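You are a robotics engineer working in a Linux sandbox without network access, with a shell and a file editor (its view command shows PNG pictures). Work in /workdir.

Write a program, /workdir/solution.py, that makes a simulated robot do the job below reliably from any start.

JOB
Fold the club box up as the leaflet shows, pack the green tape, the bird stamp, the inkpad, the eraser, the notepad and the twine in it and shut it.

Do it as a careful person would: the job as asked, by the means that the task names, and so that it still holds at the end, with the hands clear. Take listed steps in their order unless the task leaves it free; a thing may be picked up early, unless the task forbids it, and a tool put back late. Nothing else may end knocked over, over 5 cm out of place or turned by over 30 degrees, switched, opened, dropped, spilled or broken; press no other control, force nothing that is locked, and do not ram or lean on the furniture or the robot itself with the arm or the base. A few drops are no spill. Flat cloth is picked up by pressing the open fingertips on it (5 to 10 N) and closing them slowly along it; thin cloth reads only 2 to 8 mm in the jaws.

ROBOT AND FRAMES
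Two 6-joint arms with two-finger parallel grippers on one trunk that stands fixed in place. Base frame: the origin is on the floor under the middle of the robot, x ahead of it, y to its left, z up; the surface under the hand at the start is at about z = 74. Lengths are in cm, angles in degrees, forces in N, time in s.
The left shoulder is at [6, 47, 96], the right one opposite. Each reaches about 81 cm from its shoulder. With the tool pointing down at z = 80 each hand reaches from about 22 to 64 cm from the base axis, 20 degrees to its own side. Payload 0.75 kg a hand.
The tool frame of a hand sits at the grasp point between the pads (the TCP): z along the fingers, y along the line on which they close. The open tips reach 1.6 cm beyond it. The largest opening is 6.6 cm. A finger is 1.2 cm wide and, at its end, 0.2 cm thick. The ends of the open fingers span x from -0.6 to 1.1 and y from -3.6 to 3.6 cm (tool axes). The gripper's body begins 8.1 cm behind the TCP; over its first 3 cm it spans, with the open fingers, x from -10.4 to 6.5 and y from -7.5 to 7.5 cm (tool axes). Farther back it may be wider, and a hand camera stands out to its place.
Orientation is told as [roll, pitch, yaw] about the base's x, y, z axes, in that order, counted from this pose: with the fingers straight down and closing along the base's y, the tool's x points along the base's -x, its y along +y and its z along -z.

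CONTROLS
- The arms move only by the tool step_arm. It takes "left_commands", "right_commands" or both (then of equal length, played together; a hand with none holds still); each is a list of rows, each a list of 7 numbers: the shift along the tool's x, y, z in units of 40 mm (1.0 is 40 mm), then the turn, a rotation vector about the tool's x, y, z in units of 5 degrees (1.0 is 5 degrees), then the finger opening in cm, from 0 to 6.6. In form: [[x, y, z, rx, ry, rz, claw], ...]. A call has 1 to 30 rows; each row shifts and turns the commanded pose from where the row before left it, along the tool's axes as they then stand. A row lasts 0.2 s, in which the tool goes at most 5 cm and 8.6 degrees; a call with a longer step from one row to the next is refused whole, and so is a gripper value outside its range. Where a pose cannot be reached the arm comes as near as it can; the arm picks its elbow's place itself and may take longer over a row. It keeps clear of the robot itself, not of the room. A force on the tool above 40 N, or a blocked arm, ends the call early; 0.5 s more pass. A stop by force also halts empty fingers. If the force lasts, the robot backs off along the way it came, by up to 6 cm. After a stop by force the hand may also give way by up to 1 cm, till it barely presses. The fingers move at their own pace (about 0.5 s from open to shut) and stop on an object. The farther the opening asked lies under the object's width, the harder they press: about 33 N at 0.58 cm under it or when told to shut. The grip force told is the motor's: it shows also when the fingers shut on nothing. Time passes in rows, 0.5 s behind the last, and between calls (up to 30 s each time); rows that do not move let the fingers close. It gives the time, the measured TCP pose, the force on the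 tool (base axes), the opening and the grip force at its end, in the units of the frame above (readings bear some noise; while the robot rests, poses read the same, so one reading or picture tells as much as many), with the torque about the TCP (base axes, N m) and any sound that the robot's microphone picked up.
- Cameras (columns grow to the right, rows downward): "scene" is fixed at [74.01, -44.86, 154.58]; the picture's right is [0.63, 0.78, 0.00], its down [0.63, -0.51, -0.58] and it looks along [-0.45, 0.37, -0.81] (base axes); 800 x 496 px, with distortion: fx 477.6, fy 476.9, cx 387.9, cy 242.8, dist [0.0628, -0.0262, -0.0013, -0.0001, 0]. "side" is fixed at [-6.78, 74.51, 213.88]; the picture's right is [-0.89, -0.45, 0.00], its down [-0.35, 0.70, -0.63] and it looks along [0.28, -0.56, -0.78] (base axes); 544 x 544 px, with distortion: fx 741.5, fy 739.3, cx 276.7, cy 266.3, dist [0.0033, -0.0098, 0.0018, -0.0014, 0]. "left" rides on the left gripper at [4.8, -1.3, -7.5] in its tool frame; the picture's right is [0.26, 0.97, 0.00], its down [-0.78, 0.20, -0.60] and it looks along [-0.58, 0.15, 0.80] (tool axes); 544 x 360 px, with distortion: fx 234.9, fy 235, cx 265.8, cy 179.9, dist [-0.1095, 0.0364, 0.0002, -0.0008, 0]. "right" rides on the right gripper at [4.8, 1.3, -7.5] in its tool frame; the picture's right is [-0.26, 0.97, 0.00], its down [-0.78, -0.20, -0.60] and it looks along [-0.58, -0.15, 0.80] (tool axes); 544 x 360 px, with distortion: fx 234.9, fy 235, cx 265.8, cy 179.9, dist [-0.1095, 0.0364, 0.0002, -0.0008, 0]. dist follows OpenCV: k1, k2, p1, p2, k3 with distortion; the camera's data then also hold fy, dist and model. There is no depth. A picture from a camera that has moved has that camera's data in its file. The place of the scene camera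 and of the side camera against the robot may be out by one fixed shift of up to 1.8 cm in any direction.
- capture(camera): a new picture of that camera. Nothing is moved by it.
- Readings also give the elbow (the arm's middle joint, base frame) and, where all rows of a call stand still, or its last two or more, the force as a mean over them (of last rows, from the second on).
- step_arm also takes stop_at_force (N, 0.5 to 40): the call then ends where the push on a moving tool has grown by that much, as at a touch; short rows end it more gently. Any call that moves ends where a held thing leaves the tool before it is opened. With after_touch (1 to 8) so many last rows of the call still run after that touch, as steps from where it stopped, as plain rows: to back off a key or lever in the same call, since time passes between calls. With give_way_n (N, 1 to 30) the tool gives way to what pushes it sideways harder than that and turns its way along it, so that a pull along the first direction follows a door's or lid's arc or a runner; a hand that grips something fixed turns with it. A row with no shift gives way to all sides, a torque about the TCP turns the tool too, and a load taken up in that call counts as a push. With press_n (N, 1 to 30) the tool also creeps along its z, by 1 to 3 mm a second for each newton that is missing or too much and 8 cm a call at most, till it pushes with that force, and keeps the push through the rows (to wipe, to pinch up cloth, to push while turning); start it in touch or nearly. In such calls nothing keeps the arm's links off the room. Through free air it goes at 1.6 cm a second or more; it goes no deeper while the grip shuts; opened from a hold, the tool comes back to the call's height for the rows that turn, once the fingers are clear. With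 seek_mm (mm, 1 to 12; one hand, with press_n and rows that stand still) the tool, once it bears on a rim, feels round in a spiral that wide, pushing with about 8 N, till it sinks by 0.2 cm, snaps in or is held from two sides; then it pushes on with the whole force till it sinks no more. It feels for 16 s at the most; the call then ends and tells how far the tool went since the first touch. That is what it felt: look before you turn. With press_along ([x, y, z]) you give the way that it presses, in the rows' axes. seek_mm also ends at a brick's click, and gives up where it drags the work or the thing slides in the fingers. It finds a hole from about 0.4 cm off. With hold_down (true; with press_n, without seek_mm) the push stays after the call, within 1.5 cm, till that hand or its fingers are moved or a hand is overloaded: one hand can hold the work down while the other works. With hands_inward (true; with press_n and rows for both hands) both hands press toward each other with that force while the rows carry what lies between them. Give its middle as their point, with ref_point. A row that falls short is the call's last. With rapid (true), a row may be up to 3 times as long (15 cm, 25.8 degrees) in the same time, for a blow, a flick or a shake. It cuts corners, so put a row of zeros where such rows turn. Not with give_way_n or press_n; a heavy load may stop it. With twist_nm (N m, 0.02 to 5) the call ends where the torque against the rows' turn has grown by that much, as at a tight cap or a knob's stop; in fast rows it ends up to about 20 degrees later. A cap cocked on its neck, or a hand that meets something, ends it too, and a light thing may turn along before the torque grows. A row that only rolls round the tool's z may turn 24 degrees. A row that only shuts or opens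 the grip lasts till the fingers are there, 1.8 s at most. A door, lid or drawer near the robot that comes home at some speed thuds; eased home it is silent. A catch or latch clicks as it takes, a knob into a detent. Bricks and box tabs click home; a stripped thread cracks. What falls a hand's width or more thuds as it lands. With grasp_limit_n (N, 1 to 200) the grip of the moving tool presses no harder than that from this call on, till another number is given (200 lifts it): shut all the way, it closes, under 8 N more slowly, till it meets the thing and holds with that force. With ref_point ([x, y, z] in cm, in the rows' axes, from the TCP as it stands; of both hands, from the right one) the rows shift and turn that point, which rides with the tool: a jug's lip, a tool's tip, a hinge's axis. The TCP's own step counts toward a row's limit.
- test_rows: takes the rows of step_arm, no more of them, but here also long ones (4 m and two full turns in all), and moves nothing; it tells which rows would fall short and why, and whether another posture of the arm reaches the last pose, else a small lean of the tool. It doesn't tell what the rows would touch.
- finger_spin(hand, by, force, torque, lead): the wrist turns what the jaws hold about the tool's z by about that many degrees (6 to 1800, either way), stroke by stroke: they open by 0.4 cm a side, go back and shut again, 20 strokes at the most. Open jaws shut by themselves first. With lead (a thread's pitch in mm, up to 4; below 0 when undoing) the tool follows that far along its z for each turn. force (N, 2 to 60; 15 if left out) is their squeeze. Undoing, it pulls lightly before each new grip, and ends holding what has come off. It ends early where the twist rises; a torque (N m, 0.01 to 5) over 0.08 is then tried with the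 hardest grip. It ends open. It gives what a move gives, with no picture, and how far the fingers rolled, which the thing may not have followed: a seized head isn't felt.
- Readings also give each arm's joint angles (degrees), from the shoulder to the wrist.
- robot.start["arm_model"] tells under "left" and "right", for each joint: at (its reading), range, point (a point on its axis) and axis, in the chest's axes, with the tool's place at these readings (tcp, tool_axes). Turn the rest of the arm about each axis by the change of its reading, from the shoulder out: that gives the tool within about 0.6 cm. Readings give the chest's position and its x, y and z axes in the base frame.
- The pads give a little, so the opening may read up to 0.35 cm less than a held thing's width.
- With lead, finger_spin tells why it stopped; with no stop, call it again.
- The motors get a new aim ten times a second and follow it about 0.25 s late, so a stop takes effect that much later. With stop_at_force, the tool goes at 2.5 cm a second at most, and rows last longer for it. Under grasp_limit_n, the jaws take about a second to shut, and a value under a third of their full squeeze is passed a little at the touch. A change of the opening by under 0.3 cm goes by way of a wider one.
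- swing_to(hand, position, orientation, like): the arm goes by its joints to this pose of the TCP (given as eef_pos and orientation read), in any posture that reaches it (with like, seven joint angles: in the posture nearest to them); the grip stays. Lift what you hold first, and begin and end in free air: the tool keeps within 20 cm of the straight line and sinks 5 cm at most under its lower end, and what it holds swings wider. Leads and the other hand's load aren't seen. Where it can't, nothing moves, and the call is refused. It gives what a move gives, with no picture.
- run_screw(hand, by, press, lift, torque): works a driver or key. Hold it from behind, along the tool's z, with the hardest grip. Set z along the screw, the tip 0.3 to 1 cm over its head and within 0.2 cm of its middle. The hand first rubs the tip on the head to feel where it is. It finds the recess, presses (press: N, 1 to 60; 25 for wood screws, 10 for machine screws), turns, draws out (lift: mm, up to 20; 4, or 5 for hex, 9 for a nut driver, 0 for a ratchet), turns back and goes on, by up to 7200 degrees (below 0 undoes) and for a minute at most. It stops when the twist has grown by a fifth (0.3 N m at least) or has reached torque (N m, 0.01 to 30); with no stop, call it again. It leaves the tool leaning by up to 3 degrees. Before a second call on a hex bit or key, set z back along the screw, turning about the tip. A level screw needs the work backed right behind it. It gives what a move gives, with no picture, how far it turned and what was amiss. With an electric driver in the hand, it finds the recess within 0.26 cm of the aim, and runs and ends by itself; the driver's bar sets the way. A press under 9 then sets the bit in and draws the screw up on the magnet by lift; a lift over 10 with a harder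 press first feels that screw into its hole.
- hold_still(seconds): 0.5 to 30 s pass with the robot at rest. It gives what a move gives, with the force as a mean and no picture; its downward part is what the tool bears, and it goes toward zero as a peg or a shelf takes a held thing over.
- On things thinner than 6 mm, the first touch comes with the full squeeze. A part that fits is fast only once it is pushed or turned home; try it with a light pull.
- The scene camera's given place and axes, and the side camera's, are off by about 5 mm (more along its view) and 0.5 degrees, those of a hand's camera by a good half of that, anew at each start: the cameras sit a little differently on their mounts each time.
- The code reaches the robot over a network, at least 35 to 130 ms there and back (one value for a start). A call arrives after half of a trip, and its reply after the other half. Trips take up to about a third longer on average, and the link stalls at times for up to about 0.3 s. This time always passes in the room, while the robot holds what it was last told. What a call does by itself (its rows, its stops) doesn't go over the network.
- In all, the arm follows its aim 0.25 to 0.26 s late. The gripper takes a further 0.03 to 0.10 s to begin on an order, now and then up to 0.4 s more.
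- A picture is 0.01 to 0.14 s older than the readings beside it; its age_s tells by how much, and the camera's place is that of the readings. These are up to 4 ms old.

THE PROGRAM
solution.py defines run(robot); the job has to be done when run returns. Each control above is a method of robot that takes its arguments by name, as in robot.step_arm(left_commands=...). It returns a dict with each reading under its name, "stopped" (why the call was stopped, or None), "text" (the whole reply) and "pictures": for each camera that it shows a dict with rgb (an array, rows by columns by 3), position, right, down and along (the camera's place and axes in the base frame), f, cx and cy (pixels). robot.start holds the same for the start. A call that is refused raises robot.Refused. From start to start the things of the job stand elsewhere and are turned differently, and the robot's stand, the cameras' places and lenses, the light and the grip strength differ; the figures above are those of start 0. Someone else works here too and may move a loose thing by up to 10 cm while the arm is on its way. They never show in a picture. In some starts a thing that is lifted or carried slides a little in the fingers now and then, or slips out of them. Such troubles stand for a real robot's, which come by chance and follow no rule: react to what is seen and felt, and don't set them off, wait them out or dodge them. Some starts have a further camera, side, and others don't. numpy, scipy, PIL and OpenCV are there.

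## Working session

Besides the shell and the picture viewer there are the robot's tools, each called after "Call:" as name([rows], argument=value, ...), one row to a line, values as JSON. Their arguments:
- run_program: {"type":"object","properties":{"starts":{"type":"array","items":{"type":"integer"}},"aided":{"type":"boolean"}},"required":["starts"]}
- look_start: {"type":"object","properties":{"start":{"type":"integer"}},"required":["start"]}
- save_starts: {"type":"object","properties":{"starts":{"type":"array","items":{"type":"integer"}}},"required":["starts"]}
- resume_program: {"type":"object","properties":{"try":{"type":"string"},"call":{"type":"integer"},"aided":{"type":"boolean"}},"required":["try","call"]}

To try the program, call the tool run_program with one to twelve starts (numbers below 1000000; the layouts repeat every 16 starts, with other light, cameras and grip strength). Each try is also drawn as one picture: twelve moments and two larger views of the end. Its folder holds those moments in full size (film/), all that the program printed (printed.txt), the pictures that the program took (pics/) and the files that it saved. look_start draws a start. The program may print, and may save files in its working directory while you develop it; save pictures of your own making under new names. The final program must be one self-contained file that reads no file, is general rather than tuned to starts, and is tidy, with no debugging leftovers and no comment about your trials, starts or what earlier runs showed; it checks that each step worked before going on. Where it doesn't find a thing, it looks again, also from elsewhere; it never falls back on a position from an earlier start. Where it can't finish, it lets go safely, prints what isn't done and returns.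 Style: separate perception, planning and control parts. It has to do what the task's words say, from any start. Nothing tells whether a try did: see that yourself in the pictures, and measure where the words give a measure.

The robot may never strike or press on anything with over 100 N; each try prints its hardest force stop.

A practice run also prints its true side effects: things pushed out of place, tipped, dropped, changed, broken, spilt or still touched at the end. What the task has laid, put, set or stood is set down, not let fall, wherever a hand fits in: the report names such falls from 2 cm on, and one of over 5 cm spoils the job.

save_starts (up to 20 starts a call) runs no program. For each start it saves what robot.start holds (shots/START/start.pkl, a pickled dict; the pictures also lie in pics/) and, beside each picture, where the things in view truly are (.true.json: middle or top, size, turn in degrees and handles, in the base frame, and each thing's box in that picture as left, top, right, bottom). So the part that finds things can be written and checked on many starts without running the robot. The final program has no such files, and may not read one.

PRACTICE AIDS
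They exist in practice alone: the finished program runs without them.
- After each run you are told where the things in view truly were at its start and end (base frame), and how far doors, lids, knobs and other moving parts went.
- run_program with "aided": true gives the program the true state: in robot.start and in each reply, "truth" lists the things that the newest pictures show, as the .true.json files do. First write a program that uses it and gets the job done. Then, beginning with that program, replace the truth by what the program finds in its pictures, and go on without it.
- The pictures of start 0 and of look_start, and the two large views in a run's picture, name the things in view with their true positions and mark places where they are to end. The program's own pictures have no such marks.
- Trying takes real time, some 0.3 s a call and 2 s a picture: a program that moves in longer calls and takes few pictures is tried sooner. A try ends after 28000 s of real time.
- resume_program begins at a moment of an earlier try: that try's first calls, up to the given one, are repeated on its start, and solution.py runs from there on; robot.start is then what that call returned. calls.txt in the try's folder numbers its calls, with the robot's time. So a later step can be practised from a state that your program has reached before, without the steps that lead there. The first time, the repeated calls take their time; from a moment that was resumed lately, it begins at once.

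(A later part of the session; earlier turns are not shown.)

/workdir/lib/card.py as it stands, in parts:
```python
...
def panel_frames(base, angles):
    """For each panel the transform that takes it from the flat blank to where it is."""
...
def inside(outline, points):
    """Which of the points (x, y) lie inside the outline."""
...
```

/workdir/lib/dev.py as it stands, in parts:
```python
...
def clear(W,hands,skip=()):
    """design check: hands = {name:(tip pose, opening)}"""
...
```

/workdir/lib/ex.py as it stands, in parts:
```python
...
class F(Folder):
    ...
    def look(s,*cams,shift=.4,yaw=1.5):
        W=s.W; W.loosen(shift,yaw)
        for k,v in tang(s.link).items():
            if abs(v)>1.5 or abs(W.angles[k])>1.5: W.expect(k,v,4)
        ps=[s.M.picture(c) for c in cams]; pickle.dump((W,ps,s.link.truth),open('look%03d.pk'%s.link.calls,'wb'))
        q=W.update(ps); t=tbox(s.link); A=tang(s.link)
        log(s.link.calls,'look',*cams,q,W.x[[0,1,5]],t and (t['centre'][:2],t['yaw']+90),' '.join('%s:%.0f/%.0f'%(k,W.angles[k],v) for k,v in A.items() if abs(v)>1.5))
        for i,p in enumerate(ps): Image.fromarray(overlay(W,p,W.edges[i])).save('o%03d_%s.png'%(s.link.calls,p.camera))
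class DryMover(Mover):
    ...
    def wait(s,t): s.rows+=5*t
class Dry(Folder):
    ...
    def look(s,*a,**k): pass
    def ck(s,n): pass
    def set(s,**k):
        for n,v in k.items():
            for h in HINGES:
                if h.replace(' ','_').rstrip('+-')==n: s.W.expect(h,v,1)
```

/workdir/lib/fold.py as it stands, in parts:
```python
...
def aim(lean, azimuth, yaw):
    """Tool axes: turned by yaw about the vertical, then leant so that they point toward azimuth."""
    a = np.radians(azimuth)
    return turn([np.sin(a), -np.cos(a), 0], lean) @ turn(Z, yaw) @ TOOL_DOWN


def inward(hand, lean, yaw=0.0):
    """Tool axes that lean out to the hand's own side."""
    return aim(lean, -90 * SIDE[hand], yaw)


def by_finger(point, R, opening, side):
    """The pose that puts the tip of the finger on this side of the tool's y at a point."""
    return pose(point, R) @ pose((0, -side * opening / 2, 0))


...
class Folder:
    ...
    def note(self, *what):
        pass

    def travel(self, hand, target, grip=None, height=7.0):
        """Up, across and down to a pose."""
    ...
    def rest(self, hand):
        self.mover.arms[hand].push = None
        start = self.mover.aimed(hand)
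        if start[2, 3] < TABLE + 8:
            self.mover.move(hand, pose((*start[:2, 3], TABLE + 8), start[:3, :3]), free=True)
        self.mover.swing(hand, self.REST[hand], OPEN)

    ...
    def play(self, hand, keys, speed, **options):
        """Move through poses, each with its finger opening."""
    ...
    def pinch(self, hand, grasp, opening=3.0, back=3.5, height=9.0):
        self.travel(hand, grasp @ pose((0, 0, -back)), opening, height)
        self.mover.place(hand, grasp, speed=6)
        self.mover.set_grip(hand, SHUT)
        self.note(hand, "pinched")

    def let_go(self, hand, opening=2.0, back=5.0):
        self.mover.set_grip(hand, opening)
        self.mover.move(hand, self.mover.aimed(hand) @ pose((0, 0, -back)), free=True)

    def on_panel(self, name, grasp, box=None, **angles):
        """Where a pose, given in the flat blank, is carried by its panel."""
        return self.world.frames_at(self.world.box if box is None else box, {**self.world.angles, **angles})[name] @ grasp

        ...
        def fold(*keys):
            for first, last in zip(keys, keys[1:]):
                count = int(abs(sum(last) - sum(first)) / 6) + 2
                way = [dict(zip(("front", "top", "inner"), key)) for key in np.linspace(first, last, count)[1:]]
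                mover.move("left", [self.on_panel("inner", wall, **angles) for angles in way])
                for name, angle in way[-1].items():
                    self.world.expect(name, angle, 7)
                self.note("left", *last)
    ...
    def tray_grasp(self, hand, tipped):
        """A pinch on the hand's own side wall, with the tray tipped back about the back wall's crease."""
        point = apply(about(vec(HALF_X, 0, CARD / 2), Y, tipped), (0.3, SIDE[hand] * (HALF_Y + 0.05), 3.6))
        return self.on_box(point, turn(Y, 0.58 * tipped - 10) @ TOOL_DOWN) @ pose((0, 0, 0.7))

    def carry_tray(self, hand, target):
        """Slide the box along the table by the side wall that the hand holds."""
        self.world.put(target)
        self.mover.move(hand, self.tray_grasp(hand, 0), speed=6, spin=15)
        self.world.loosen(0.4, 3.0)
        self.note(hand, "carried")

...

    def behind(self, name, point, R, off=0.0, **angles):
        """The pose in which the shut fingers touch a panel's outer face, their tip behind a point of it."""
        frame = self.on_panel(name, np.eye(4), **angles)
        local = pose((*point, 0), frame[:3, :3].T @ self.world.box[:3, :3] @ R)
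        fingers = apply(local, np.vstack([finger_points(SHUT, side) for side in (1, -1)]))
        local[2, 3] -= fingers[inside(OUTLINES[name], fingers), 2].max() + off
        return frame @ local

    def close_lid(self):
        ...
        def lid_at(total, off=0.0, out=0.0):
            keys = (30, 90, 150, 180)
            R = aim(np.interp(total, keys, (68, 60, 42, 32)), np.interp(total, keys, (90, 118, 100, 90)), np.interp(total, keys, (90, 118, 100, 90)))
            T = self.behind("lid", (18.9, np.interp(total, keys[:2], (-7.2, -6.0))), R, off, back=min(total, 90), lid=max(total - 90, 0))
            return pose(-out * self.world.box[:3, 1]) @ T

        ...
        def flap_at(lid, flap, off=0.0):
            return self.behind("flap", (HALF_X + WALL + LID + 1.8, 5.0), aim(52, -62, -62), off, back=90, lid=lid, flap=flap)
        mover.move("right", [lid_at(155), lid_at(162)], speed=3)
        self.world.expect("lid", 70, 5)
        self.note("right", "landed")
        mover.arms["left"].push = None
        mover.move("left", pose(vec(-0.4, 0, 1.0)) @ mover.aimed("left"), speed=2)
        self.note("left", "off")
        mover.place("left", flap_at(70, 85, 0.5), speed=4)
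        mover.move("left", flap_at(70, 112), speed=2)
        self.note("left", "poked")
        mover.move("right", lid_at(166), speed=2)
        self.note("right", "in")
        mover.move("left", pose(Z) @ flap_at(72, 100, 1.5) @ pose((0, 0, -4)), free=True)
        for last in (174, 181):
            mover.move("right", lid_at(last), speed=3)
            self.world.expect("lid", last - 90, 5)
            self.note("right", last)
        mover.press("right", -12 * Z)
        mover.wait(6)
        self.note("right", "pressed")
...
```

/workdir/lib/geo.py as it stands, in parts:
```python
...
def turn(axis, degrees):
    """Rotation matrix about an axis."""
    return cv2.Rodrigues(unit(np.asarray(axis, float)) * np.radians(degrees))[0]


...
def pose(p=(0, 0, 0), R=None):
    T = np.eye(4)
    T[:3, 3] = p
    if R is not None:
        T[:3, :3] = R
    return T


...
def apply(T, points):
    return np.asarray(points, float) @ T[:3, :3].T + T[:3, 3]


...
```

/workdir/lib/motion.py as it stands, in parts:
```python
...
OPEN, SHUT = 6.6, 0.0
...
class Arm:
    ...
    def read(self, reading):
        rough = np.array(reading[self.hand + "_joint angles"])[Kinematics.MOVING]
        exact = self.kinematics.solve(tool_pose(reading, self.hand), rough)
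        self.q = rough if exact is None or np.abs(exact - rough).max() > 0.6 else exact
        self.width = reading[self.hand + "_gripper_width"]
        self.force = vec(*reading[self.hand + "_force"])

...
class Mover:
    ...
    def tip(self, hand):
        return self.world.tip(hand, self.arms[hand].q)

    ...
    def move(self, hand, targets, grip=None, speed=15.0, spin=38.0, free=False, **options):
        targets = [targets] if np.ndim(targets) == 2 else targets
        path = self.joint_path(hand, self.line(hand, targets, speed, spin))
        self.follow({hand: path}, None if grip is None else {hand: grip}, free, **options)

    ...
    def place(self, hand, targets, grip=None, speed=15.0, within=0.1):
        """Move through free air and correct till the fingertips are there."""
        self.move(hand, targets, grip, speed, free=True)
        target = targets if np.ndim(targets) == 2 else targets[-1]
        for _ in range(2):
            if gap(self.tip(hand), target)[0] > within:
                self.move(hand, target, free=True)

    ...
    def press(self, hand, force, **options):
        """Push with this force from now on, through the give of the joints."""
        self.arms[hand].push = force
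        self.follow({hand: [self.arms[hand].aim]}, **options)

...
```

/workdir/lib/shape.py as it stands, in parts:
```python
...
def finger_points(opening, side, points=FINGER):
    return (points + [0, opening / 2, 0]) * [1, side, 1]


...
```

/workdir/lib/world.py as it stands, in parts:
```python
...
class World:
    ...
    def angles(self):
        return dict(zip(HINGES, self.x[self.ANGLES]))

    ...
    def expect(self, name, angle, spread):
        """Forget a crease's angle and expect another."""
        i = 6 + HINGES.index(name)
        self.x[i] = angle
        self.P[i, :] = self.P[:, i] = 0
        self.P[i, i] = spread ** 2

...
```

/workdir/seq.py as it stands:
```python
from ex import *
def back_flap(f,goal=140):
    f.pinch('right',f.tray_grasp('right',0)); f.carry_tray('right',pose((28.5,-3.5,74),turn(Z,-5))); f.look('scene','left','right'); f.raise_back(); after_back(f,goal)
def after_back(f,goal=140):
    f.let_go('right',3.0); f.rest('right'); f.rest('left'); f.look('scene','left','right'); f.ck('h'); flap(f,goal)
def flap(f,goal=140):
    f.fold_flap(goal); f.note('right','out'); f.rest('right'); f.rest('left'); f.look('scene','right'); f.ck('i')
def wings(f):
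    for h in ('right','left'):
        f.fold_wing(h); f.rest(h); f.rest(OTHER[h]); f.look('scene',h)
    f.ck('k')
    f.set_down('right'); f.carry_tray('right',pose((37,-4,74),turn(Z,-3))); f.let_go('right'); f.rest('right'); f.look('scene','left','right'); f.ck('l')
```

```bash
cd /workdir; cat runs/042*/log.txt | cut -c1-170
```

```text
451 pinned l [-5.28  7.46  5.09] F [ 2 -6 21] w 0.0 24.8 | [36.7, -4.3, 74.3] -3.0 1 side+=89 top=81 inner=98 front=89 back ear+=85 back=43 wing+=89 side-=89
456 under r [17.81 -7.01  6.87] F [-8 -4  4] w 0.0 23.6 | [36.7, -4.2, 74.3] -3.0 1 wing-=88 flap=98
457 90 r [ 6.38 -6.16 13.37] F [ 9  3 -5] w 0.0 23.6 | [37.0, -4.0, 74.5] -1.0 3 lid=5
458 148 r [-0.99 -5.91 10.29] F [ 7  4 -2] w 0.0 23.1 | [37.0, -4.1, 74.6] -1.0 4 lid=53
459 landed r [-1.93 -5.87  8.19] F [4 0 6] w 0.0 23.5 | [37.0, -4.1, 74.5] -1.0 4 lid=69
460 off l [-5.7   7.54  6.2 ] F [ 4 -6 -6] w 0.0 24.6 | [36.5, -4.2, 74.1] -3.0  
464 poked l [-4.78  4.75  6.24] F [-5  5  5] w 0.0 25.0 | [36.5, -4.2, 74.1] -3.0  
465 in r [-1.85 -5.94  7.86] F [ 3 -2 11] w 0.0 23.3 | [36.5, -4.2, 74.1] -3.0  flap=92
467 174 r [-1.69 -5.72  7.79] F [ 2 -9 26] w 0.0 23.7 | [36.5, -4.0, 74.1] -3.0  flap=90 lid=76 top=84 back ear-=89 inner=95
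468 181 r [-1.55 -5.35  7.7 ] F [ -7 -16  31] w 0.0 23.6 | [36.6, -3.7, 74.1] -3.0  top=86 inner=93
470 pressed r [-1.55 -5.25  7.62] F [ 1 -6 38] w 0.0 23.9 | [36.6, -3.6, 74.1] -3.0  top=95 inner=86
471 eased r [-1.97 -5.38  7.73] F [2 2 3] w 0.0 23.1 | [36.5, -3.7, 74.2] -3.0  flap=94 lid=72
472 off r [-2.71 -5.85  9.52] F [ 1  2 -5] w 0.0 22.9 | [35.2, -4.3, 74.1] -11.0  lid=64
478 look scene left right 0.17 [35.91 -3.16 -3.  ] ([31.1, -6.6], -34.0) wing-:88/88 back ear-:87/88 flap:90/95 lid:31/44
478 end l [-5.61 22.99 14.1 ] F [ 3 -3 -2] w 6.6 0.0 | [31.1, -6.6, 74.1] -34.0  lid=44
CK m 478
```

```bash
cd /workdir && python - <<'E'
s=open('lib/fold.py').read()
s=s.replace('''        mover.move("left", flap_at(70, 112), speed=2)
        self.note("left", "poked")
        mover.move("right", lid_at(166), speed=2)
''','''        mover.move("left", flap_at(70, 100), speed=2)
        mover.move("right", lid_at(157), speed=2)
        self.note("right", "lifted")
        mover.move("left", flap_at(68, 128), speed=2)
        self.note("left", "poked")
        mover.move("right", lid_at(165), speed=2)
''')
open('lib/fold.py','w').write(s)
E
```

```text
(no output)
```

Call:
resume_program(try="040_start5", call=445, aided=true)

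```text
start 5: the program ran to its end; ended at 798 s after 35 calls; force stops 0; side effects: none; picture: runs/043_start5/film.png
truly, at the start (base frame, cm): club box middle [34.8, -8.9, 74.1], turned -97.0 degrees; green tape middle [51.4, 9.8, 74.9], turned 176.0 degrees; club box inside top [34.9, -8.9, 74.3], turned -97.0 degrees; bird stamp middle [48.2, -32.4, 75.0], turned -174.0 degrees; inkpad middle [33.7, -33.4, 74.9], turned -136.0 degrees; eraser middle [32.4, 21.2, 74.8], turned -60.0 degrees; notepad middle [61.3, 8.1, 74.8], turned -108.0 degrees; twine middle [30.8, -27.5, 75.0], turned -108.0 degrees; club box left side middle [36.1, 2.4, 74.1], turned to 0.0 degrees (shut 90.0, open 0.0); club box left front ear middle [28.0, 3.4, 74.1], turned to -0.0 degrees (shut 90.0, open 0.0); club box right back ear middle [41.2, -21.2, 74.1], turned to 0.0 degrees (shut 90.0, open 0.0); club box left back ear middle [43.9, 1.5, 74.1], turned to 0.0 degrees (shut 90.0, open 0.0); club box right lid wing middle [49.0, -21.0, 74.1], turned to 0.0 degrees (shut 90.0, open 0.0); club box right side middle [33.4, -20.3, 74.1], turned to 0.0 degrees (shut 90.0, open 0.0); club box front wall middle [26.9, -8.0, 74.1], turned to -0.0 degrees (shut 90.0, open 0.0); club box wall top middle [24.3, -7.7, 74.1], turned to -0.0 degrees (shut 90.0, open 0.0)
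truly, at the end (base frame, cm): club box middle [30.7, -4.7, 74.1], turned -132.0 degrees; green tape middle [51.4, 9.8, 74.9], turned 176.0 degrees; club box inside top [30.8, -4.8, 74.3], turned -132.0 degrees; bird stamp middle [48.2, -32.4, 75.0], turned -174.0 degrees; inkpad middle [33.7, -33.4, 74.9], turned -136.0 degrees; eraser middle [32.4, 21.2, 74.8], turned -60.0 degrees; notepad middle [61.3, 8.1, 74.8], turned -108.0 degrees; twine middle [30.8, -27.5, 75.0], turned -108.0 degrees; purple bead middle [34.9, 31.3, 76.1], turned -90.0 degrees; club box right lid wing middle [29.6, -15.5, 82.9], turned to 88.4 degrees (shut 90.0, open 0.0); gold spacer middle [39.9, 31.3, 75.7], turned -90.0 degrees; end ball middle [34.9, 36.0, 76.0], turned -90.0 degrees; dotted bead middle [44.9, 31.3, 76.2], turned -90.0 degrees; bead board middle [39.9, 36.0, 74.9], turned -90.0 degrees; club box left side middle [36.8, 2.2, 76.4], turned to 89.2 degrees (shut 90.0, open 0.0); club box right back ear middle [30.3, -13.2, 76.4], turned to 87.6 degrees (shut 90.0, open 0.0)
truly, parts that move: club box left side turns from 90 (shut) to 0 (open) degrees: 0 at the start, 0 to 89.2 on the way, 89.2 at the end; club box left front ear turns from 90 (shut) to 0 (open) degrees: -0 at the start, -0 to -0 on the way, -0 at the end; club box right back ear turns from 90 (shut) to 0 (open) degrees: 0 at the start, 0 to 90 on the way, 87.6 at the end; club box left back ear turns from 90 (shut) to 0 (open) degrees: 0 at the start, 0 to 86.6 on the way, 86.6 at the end; club box right lid wing turns from 90 (shut) to 0 (open) degrees: 0 at the start, 0 to 88.4 on the way, 88.4 at the end; club box right side turns from 90 (shut) to 0 (open) degrees: 0 at the start, 0 to 89.2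 on the way, 89.2 at the end; club box front wall turns from 90 (shut) to 0 (open) degrees: -0 at the start, -0 to 89.4 on the way, 89.3 at the end; club box wall top turns from 90 (shut) to 0 (open) degrees: -0 at the start, -0 to 90.8 on the way, 90.8 at the end
```

```bash
cd /workdir; cat runs/043*/log.txt | cut -c1-170 | tail -n +5
```

```text
459 landed r [-2.42 -6.12  8.03] F [1 0 4] w 0.0 23.5 | [35.7, -4.5, 74.1] -10.0  lid=65
460 off l [-5.86  7.65  6.  ] F [ 3 -3 -5] w 0.0 24.8 | [35.7, -4.5, 74.1] -11.0  
465 lifted r [-2.17 -5.98  8.87] F [ 0  2 -4] w 0.0 23.6 | [35.8, -4.4, 74.1] -14.0  lid=60
466 poked l [-4.61  4.95  6.22] F [-4  5  2] w 0.0 25.0 | [35.8, -4.4, 74.1] -14.0  
467 in r [-2.68 -6.06  7.66] F [1 1 4] w 0.0 23.4 | [35.9, -4.5, 74.1] -15.0  lid=67
469 174 r [-2.31 -6.04  7.28] F [ -1 -10  23] w 0.0 23.6 | [35.9, -4.4, 74.1] -15.0  lid=75 flap=90
470 181 r [-2.14 -5.47  7.26] F [ -6 -14  26] w 0.0 23.6 | [36.1, -3.8, 74.1] -15.0  
472 pressed r [-2.16 -5.4   7.19] F [ 3 -2 35] w 0.0 23.2 | [36.1, -3.7, 74.1] -15.0  top=91 inner=88
473 eased r [-2.53 -5.56  7.26] F [4 3 1] w 0.0 23.0 | [35.8, -3.9, 74.1] -16.0  
474 off r [-3.01 -6.12  9.29] F [ 0  0 -5] w 0.0 23.2 | [34.4, -4.1, 74.1] -23.0  lid=61
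480 look scene left right 0.18 [36.55 -4.48 -3.21] ([30.7, -4.7], -42.0) wing-:88/88 side+:89/89 back ear-:88/88
480 end l [-6.02 24.49 14.23] F [ 4 -3 -3] w 6.6 0.0 | [30.7, -4.7, 74.1] -42.0  
CK m 480
```

```bash
cd /workdir && python - <<'E'
s=open('lib/fold.py').read()
a=s.index('    def behind(')
s=s[:a]+'''    def against(self, name, point, R, off=0.0, **angles):
        """The pose in which the shut fingers touch a panel's outer face, their tip behind a point of it."""
        frame = self.on_panel(name, np.eye(4), **angles)
        local = pose((*point, 0), frame[:3, :3].T @ self.world.box[:3, :3] @ R)
        fingers = apply(local, np.vstack([finger_points(SHUT, side) for side in (1, -1)]))
        local[2, 3] -= fingers[inside(OUTLINES[name], fingers), 2].max() + off
        return frame @ local

    def astride(self, total, slant, flap=None, opening=5.0, off=0.0, behind=2.8):
        """The right hand's pose and opening with one fingertip on the lid and the other before its flap.

        The jaws' line slants against the lid; with a flap angle, the opening is that which folds the flap so far."""
        if flap is not None:
            opening = behind * np.sin(np.radians(flap)) / np.sin(np.radians(flap - slant))
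        lid = panel_frames(np.eye(4), {"back": min(total, 90), "lid": max(total - 90, 0)})["lid"]
        point = apply(lid, (HALF_X + WALL + LID + CARD / 2 - behind, -1.0, -off))
        R = turn(Y, 180 - total - slant) @ inward("right", 42, 90)
        return self.world.box @ by_finger(point - 0.48 * R[:, 0], R, opening, -1), opening

    def close_lid(self):
        mover, first, flap = self.mover, self.world.angles["back"], self.world.angles["flap"]
        stop = [self.against("front", (-HALF_X - 3.0, -1.0), aim(52, -48, -48), off) for off in (1.2, 0.05)]
        self.travel("left", stop[0], SHUT)
        mover.place("left", stop[1], speed=3)
        self.note("left", "stop")
        slant = 105 - first
        start, opening = self.astride(first, slant, off=0.8, opening=6.0)
        self.travel("right", start @ pose((0, 0, -4)), opening, 14)
        mover.place("right", start, speed=6)
        self.note("right", "ready")
        keys = [(first, slant, None, 6.0), (62, 44, None, 5.6), (80, 0.36 * flap, flap), (100, 0.36 * flap, flap), (120, 0.36 * flap, flap),
                (140, 34, flap), (152, 38, 112), (158, 38, 114), (164, 36, 114), (168, 10, None, 4.5), (174, -3, None, 4.5), (181, -12, None, 4.5)]
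        for last, key in zip(keys[:1] + keys, keys):
            way = [self.astride(*key)]
            if key[0] - last[0] > 10:
                way.insert(0, self.astride((key[0] + last[0]) / 2, (key[1] + last[1]) / 2, None, (way[0][1] + mover.arms["right"].grip) / 2))
            self.play("right", way, 4)
            self.world.expect("back", min(key[0], 90), 5)
            self.world.expect("lid", max(key[0] - 90, 0), 5)
            self.world.expect("flap", key[2] or (flap if key[0] < 90 else 95), 5)
            self.note("right", key[0])
        mover.press("right", -12 * Z)
        mover.wait(6)
        self.note("right", "pressed")
        mover.arms["right"].push = None
        mover.move("right", pose(Z) @ way[-1][0], speed=2)
        self.note("right", "eased")
        mover.move("right", pose(5 * Z) @ way[-1][0], speed=3)
        self.note("right", "off")
        mover.move("left", stop[0], speed=3)
'''
open('lib/fold.py','w').write(s)
E
cat >> seq.py <<'E'
def closing(f):
    f.pinch('right',f.tray_grasp('right',0)); f.carry_tray('right',pose((36,-4,74),turn(Z,-40))); f.let_go('right'); f.rest('right'); f.look('scene','left','right'); f.ck('m')
    f.close_lid(); f.rest('right'); f.rest('left'); f.M.wait(5); f.look('scene','left','right'); f.note('left','end'); f.ck('n')
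E
cat > t14.py <<'E'
import sys; sys.path[:0]=['lib']
from seq import *
for fl in (75,):
  f=Dry(pose((36,-4,74),turn(Z,-3))); f.set(side=89,front_ear=90,back_ear=87,front=90,top=81,inner=99,back=42,wing=90,flap=fl); f.rest('left'); f.rest('right'); f.M.worst={}
  f.note=lambda h,*a: print(*a,f.M.arms[h].q.round(),round(f.M.arms[h].grip,1),clear(f.W,{k:(f.M.tip(k),f.M.arms[k].grip) for k in HANDS}))
  closing(f)
E
python t14.py
```

```text
pinched [ 52.  32. 100. -12.  43.  63.] 0.0 l reach 32 plat 12.2 low 13.54 body 19.5  | r reach 43 plat 11.5 low 2.83 body 10.7 side-:0.0 | hands 23.4
carried [ 60.  32.  99. -13.  51. 108.] 0.0 l reach 32 plat 12.2 low 13.54 body 19.5  | r reach 44 plat 5.7 low 2.83 body 10.7 side-:0.0 | hands 20.0
stop [  52.   38.  109.  114.   30. -141.] 0.0 l reach 40 plat 5.7 low 2.70 body 4.0 front:0.1 top:0.2 inner:0.7 | r reach 29 plat 13.4 low 13.53 body 20.2  | hands 28.5
ready [ 15.  48.  92.  89.  76. -59.] 6.0 l reach 40 plat 5.7 low 2.70 body 4.0 front:0.1 top:0.2 inner:0.7 | r reach 46 plat 25.1 low 4.57 body 4.6 lid:0.8 flap:0.4 | hands 20.0
42.0 [ 16.  47.  93.  89.  76. -59.] 6.0 l reach 40 plat 5.7 low 2.70 body 4.0 front:0.1 top:0.2 inner:0.7 | r reach 46 plat 24.8 low 5.16 body 5.2 lid:0.0 | hands 19.3
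62 [ 20.  41.  99.  92.  73. -59.] 5.6 l reach 40 plat 5.7 low 2.70 body 4.0 front:0.1 top:0.2 inner:0.7 | r reach 44 plat 22.8 low 7.68 body 7.7 lid:0.0 flap:0.4 | hands 15.7
80 [ 24.  38. 103.  95.  70. -62.] 3.6 l reach 40 plat 5.7 low 2.70 body 4.0 front:0.1 top:0.2 inner:0.7 | r reach 42 plat 20.4 low 8.11 body 8.1 lid:0.0 flap:0.0 | hands 12.9
100 [ 32.  28. 110.  93.  50. -68.] 3.6 l reach 40 plat 5.7 low 2.70 body 4.0 front:0.1 top:0.2 inner:0.7 | r reach 39 plat 17.2 low 10.81 body 10.8 lid:0.0 flap:0.0 | hands 8.9
120 [ 43.  22. 113.  90.  29. -72.] 3.6 l reach 40 plat 5.7 low 2.70 body 4.0 front:0.1 top:0.2 inner:0.7 | r reach 38 plat 13.6 low 11.00 body 12.7 lid:0.0 flap:0.0 | hands 6.4
140 [ 58.  22. 113. -13.   3.  23.] 4.1 l reach 40 plat 5.7 low 2.70 body 4.0 front:0.1 top:0.2 inner:0.7 | r reach 38 plat 9.1 low 9.46 body 12.4 lid:0.0 flap:0.0 | hands 3.7
152 [ 65.  26. 111. -81.  17.  85.] 2.7 l reach 40 plat 5.7 low 2.70 body 4.0 front:0.1 top:0.2 inner:0.7 | r reach 39 plat 5.6 low 7.67 body 10.4 lid:0.0 flap:0.0 | hands 3.1
158 [ 67.  28. 110. -83.  24.  86.] 2.6 l reach 40 plat 5.7 low 2.70 body 4.0 front:0.1 top:0.2 inner:0.7 | r reach 39 plat 4.1 low 6.67 body 9.2 lid:0.0 flap:0.0 | hands 1.3
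164 [ 69.  30. 109. -85.  28.  87.] 2.6 l reach 40 plat 5.7 low 2.70 body 4.0 front:0.1 top:0.2 inner:0.7 | r reach 40 plat 2.8 low 5.74 body 8.1 lid:0.0 flap:0.0 | hands 0.2
168 [  62.   27.  112. -101.    7.  111.] 4.5 l reach 40 plat 5.7 low 2.70 body 4.0 front:0.1 top:0.2 inner:0.7 | r reach 38 plat 5.2 low 6.21 body 9.3 lid:0.0 | hands 1.1Traceback (most recent call last):
  File "/workdir/t14.py", line 6, in <module>
    closing(f)
    ~~~~~~~^^^
  File "/workdir/seq.py", line 15, in closing
    f.close_lid(); f.rest('right'); f.rest('left'); f.M.wait(5); f.look('scene','left','right'); f.note('left','end'); f.ck('n')
    ~~~~~~~~~~~^^
  File "/workdir/lib/fold.py", line 381, in close_lid
    self.play("right", way, 4)
    ~~~~~~~~~^^^^^^^^^^^^^^^^^
  File "/workdir/lib/fold.py", line 203, in play
    self.mover.follow({hand: self.mover.joint_path(hand, poses)}, {hand: openings}, **options)
                             ~~~~~~~~~~~~~~~~~~~~~^^^^^^^^^^^^^
  File "/workdir/lib/motion.py", line 90, in joint_path
    raise Trouble(f"the {hand} hand cannot reach {np.round(target[:3, 3], 1)}")
motion.Trouble: the right hand cannot reach [32.5 -1.9 80.1]
```

```bash
cd /workdir && ls && wc -l lib/*.py seq.py && cat lib/geo.py lib/card.py lib/kin.py
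```

```text
__pycache__
cal.pk
dev0.py
lib
pics
runs
seq.py
shots
show.py
solution.py
start0
t1.py
t10.py
t11.py
t12.py
t13.py
t14.py
t2.py
t3.py
t4.py
t5.py
t6.py
t7.py
t8.py
t9.py
util.py
v
   97 lib/card.py
   93 lib/dev.py
   49 lib/ex.py
  394 lib/fold.py
   72 lib/geo.py
   44 lib/kin.py
  213 lib/motion.py
   75 lib/shape.py
  165 lib/vision.py
  175 lib/world.py
   15 seq.py
 1392 total
import numpy as np
import cv2
from scipy.spatial.transform import Rotation as Rot

# ---------------------------------------------------------------------------------------------
# Geometry
# ---------------------------------------------------------------------------------------------
X, Y, Z = np.eye(3)
TOOL_DOWN = np.diag([-1.0, 1.0, -1.0])


def vec(*values):
    return np.array(values, float)


def unit(v):
    return v / np.linalg.norm(v)


def turn(axis, degrees):
    """Rotation matrix about an axis."""
    return cv2.Rodrigues(unit(np.asarray(axis, float)) * np.radians(degrees))[0]


def from_rotvec(degrees):
    return cv2.Rodrigues(np.radians(np.asarray(degrees, float)))[0]


def to_rotvec(R):
    return Rot.from_matrix(R).as_rotvec(degrees=True)


def pose(p=(0, 0, 0), R=None):
    T = np.eye(4)
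    T[:3, 3] = p
    if R is not None:
        T[:3, :3] = R
    return T


def inverse(T):
    return pose(-T[:3, :3].T @ T[:3, 3], T[:3, :3].T)


def apply(T, points):
    return np.asarray(points, float) @ T[:3, :3].T + T[:3, 3]


def about(point, axis, degrees):
    """Rigid turn about a line."""
    R = turn(axis, degrees)
    return pose(point - R @ point, R)


def blend(A, B, t):
    R = A[:3, :3] @ from_rotvec(t * to_rotvec(A[:3, :3].T @ B[:3, :3]))
    return pose((1 - t) * A[:3, 3] + t * B[:3, 3], R)


def gap(A, B):
    """Distance and angle between two poses."""
    return (np.linalg.norm(A[:3, 3] - B[:3, 3]),
            np.linalg.norm(to_rotvec(A[:3, :3].T @ B[:3, :3])))


def wrap(degrees):
    return (degrees + 180.0) % 360.0 - 180.0


def tool_pose(reading, hand):
    R = Rot.from_euler("xyz", reading[hand + "_orientation"], degrees=True).as_matrix()
    return pose(reading[hand + "_eef_pos"], R @ TOOL_DOWN)
from geo import *

# ---------------------------------------------------------------------------------------------
# The box: its blank in the box frame (x from the front wall to the lid, y to the left, z up)
# ---------------------------------------------------------------------------------------------
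CARD = 0.15                       # thickness
HALF_X, HALF_Y = 5.67, 9.15       # the floor, to its creases
EAR_X, WALL, WALL_TOP, LID = 5.31, 4.5, 0.66, 10.28
WING_Y = 8.67


def mirrored(half):
    return half + [(x, -y) for x, y in reversed(half)]


def make_panels():
    """name: (parent, point of the crease, axis of the fold, outline in the flat blank)."""
    x1, x2, x3, x4 = HALF_X + WALL, HALF_X + WALL + WALL_TOP, HALF_X + WALL + LID, 15.1
    panels = {
        "floor": (None, None, None, mirrored([(-HALF_X, HALF_Y), (-EAR_X, HALF_Y), (EAR_X, HALF_Y), (HALF_X, HALF_Y)])),
        "front": ("floor", (-HALF_X, 0), Y, mirrored([(-x1, 8.85), (-x1, HALF_Y), (-HALF_X, HALF_Y)])),
        "top": ("front", (-x1, 0), Y, mirrored([(-x2, 8.85), (-x1, 8.85)])),
        "inner": ("top", (-x2, 0), Y, mirrored([(-x4, 3.4), (-15.35, 3.5), (-15.35, 6.6), (-x4, 6.7), (-x4, 8.6), (-x2, 8.85)])),
        "back": ("floor", (HALF_X, 0), -Y, mirrored([(HALF_X, HALF_Y), (x1, HALF_Y), (x1, WING_Y)])),
        "lid": ("back", (x1, 0), -Y, mirrored([(x1, WING_Y), (10.5, WING_Y), (19.8, WING_Y), (x3, WING_Y), (x3, 8.25)])),
        "flap": ("lid", (x3, 0), -Y, mirrored([(x3, 8.25), (24.15, 7.1)])),
    }
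    for s, tag in ((1, "+"), (-1, "-")):
        def sided(points):
            return [(x, s * y) for x, y in points]
        panels["side" + tag] = ("floor", (0, s * HALF_Y), s * X, sided(
            [(-EAR_X, HALF_Y), (-EAR_X, 9.42), (-EAR_X, 13.5), (-EAR_X, 13.68), (EAR_X, 13.68), (EAR_X, 13.5), (EAR_X, 9.42), (EAR_X, HALF_Y)]))
        panels["front ear" + tag] = ("side" + tag, (-EAR_X, 0), Y, sided(
            [(-EAR_X, 9.42), (-11.13, 9.42), (-11.13, 12.55), (-9.05, 13.5), (-EAR_X, 13.5)]))
        panels["back ear" + tag] = ("side" + tag, (EAR_X, 0), -Y, sided(
            [(EAR_X, 9.42), (10.62, 9.42), (10.62, 12.5), (8.5, 13.5), (EAR_X, 13.5)]))
        panels["wing" + tag] = ("lid", (0, s * WING_Y), s * X, sided(
            [(10.5, WING_Y), (11.15, 10.02), (12.7, 11.35), (14.85, 12.43), (18.4, 12.43), (19.8, WING_Y)]))
    return panels


PANELS = make_panels()
NAMES = list(PANELS)
HINGES = NAMES[1:]
OUTLINES = {n: np.array([(x, y, CARD / 2) for x, y in p[3]]) for n, p in PANELS.items()}
SLOTS = [[(-5.17, s * 3.15), (-4.77, s * 3.15), (-4.77, s * 6.95), (-5.17, s * 6.95)] for s in (1, -1)]


def panel_frames(base, angles):
    """For each panel the transform that takes it from the flat blank to where it is."""
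    frames = {"floor": base}
    for name in HINGES:
        parent, point, axis, _ = PANELS[name]
        frames[name] = frames[parent] @ about(vec(*point, CARD / 2), axis, angles.get(name, 0.0))
    return frames


def inside(outline, points):
    """Which of the points (x, y) lie inside the outline."""
    a, b = outline[:, :2], np.roll(outline[:, :2], -1, 0)
    x, y = points[:, :1], points[:, 1:2]
    with np.errstate(divide="ignore", invalid="ignore"):
        crossing = ((a[:, 1] > y) != (b[:, 1] > y)) & (x < a[:, 0] + (y - a[:, 1]) * (b[:, 0] - a[:, 0]) / (b[:, 1] - a[:, 1]))
    return crossing.sum(1) % 2 == 1


def edge_samples(step=0.45):
    """Points along all edges: panel, point, outward normal, and the panel beyond a crease (or -1)."""
    rows = []
    loops = [(i, OUTLINES[n], 1) for i, n in enumerate(NAMES)]
    loops += [(0, np.array([(x, y, CARD / 2) for x, y in slot]), -1) for slot in SLOTS]
    for index, outline, sign in loops:
        for a, b in zip(outline, np.roll(outline, -1, 0)):
            length = np.linalg.norm(b - a)
            if length < 0.6:
                continue
            normal = np.cross(unit(b - a), Z)
            if inside(outline, ((a + b) / 2 + 0.02 * normal)[None])[0] == (sign > 0):
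                normal = -normal
            count = max(1, int(length / step))
            for t in (np.arange(count) + 0.5) / count:
                point = a + t * (b - a)
                beyond = [j for j, n in enumerate(NAMES)
                          if sign > 0 and j != index and inside(OUTLINES[n], (point + 0.03 * normal)[None])[0]]
                rows.append((index, point, normal, beyond[0] if beyond else -1))
    return [np.array(column) for column in zip(*rows)]


EDGE_PANEL, EDGE_POINT, EDGE_NORMAL, EDGE_BEYOND = edge_samples()


def carried_by(hinge):
    """Indices of the panels that turn with a crease."""
    return [NAMES.index(hinge)] + [i for n in HINGES if PANELS[n][0] == hinge for i in carried_by(n)]


CARRIED = {name: carried_by(name) for name in HINGES}
from geo import *


class Kinematics:
    """Forward and inverse kinematics of one arm, from the robot's own arm model."""
    MOVING = [0, 1, 3, 4, 5, 6]

    def __init__(self, model, chest):
        keep = self.MOVING
        self.at = np.array(model["at"])[keep]
        self.limits = np.array(model["range"])[keep]
        self.points = np.array(model["point"])[keep] + chest
        self.axes = np.array([unit(vec(*model["axis"][i])) for i in keep])
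        u, _, vt = np.linalg.svd(np.array(model["tool_axes"]).T)
        self.tool = pose(np.array(model["tcp"]) + chest, u @ vt)
        self.shoulder = self.points[1]

    def forward(self, q):
        """The tool's pose, and the point and axis of each joint."""
        T, points, axes = np.eye(4), [], []
        for point, axis, angle in zip(self.points, self.axes, q - self.at):
            points.append(apply(T, point))
            axes.append(T[:3, :3] @ axis)
            T = T @ about(point, axis, angle)
        return T @ self.tool, np.array(points), np.array(axes)

    def jacobian(self, q):
        """Shift (cm) and turn (degrees) of the tool per degree of each joint."""
        T, points, axes = self.forward(q)
        return T, np.vstack([np.radians(np.cross(axes, T[:3, 3] - points)).T, axes.T])

    def solve(self, target, q):
        """Joint angles for a pose, starting from q; None if it is out of reach."""
        q = np.array(q, float)
        weight = vec(1, 1, 1, 0.3, 0.3, 0.3)
        for _ in range(40):
            T, J = self.jacobian(q)
            error = weight * np.r_[target[:3, 3] - T[:3, 3], to_rotvec(target[:3, :3] @ T[:3, :3].T)]
            if np.linalg.norm(error) < 0.01:
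                return q
            J = weight[:, None] * J
            step = J.T @ np.linalg.solve(J @ J.T + 1e-4 * np.eye(6), error)
            q = np.clip(q + step * min(1.0, 20.0 / np.abs(step).max()), *self.limits.T)
        return None
```

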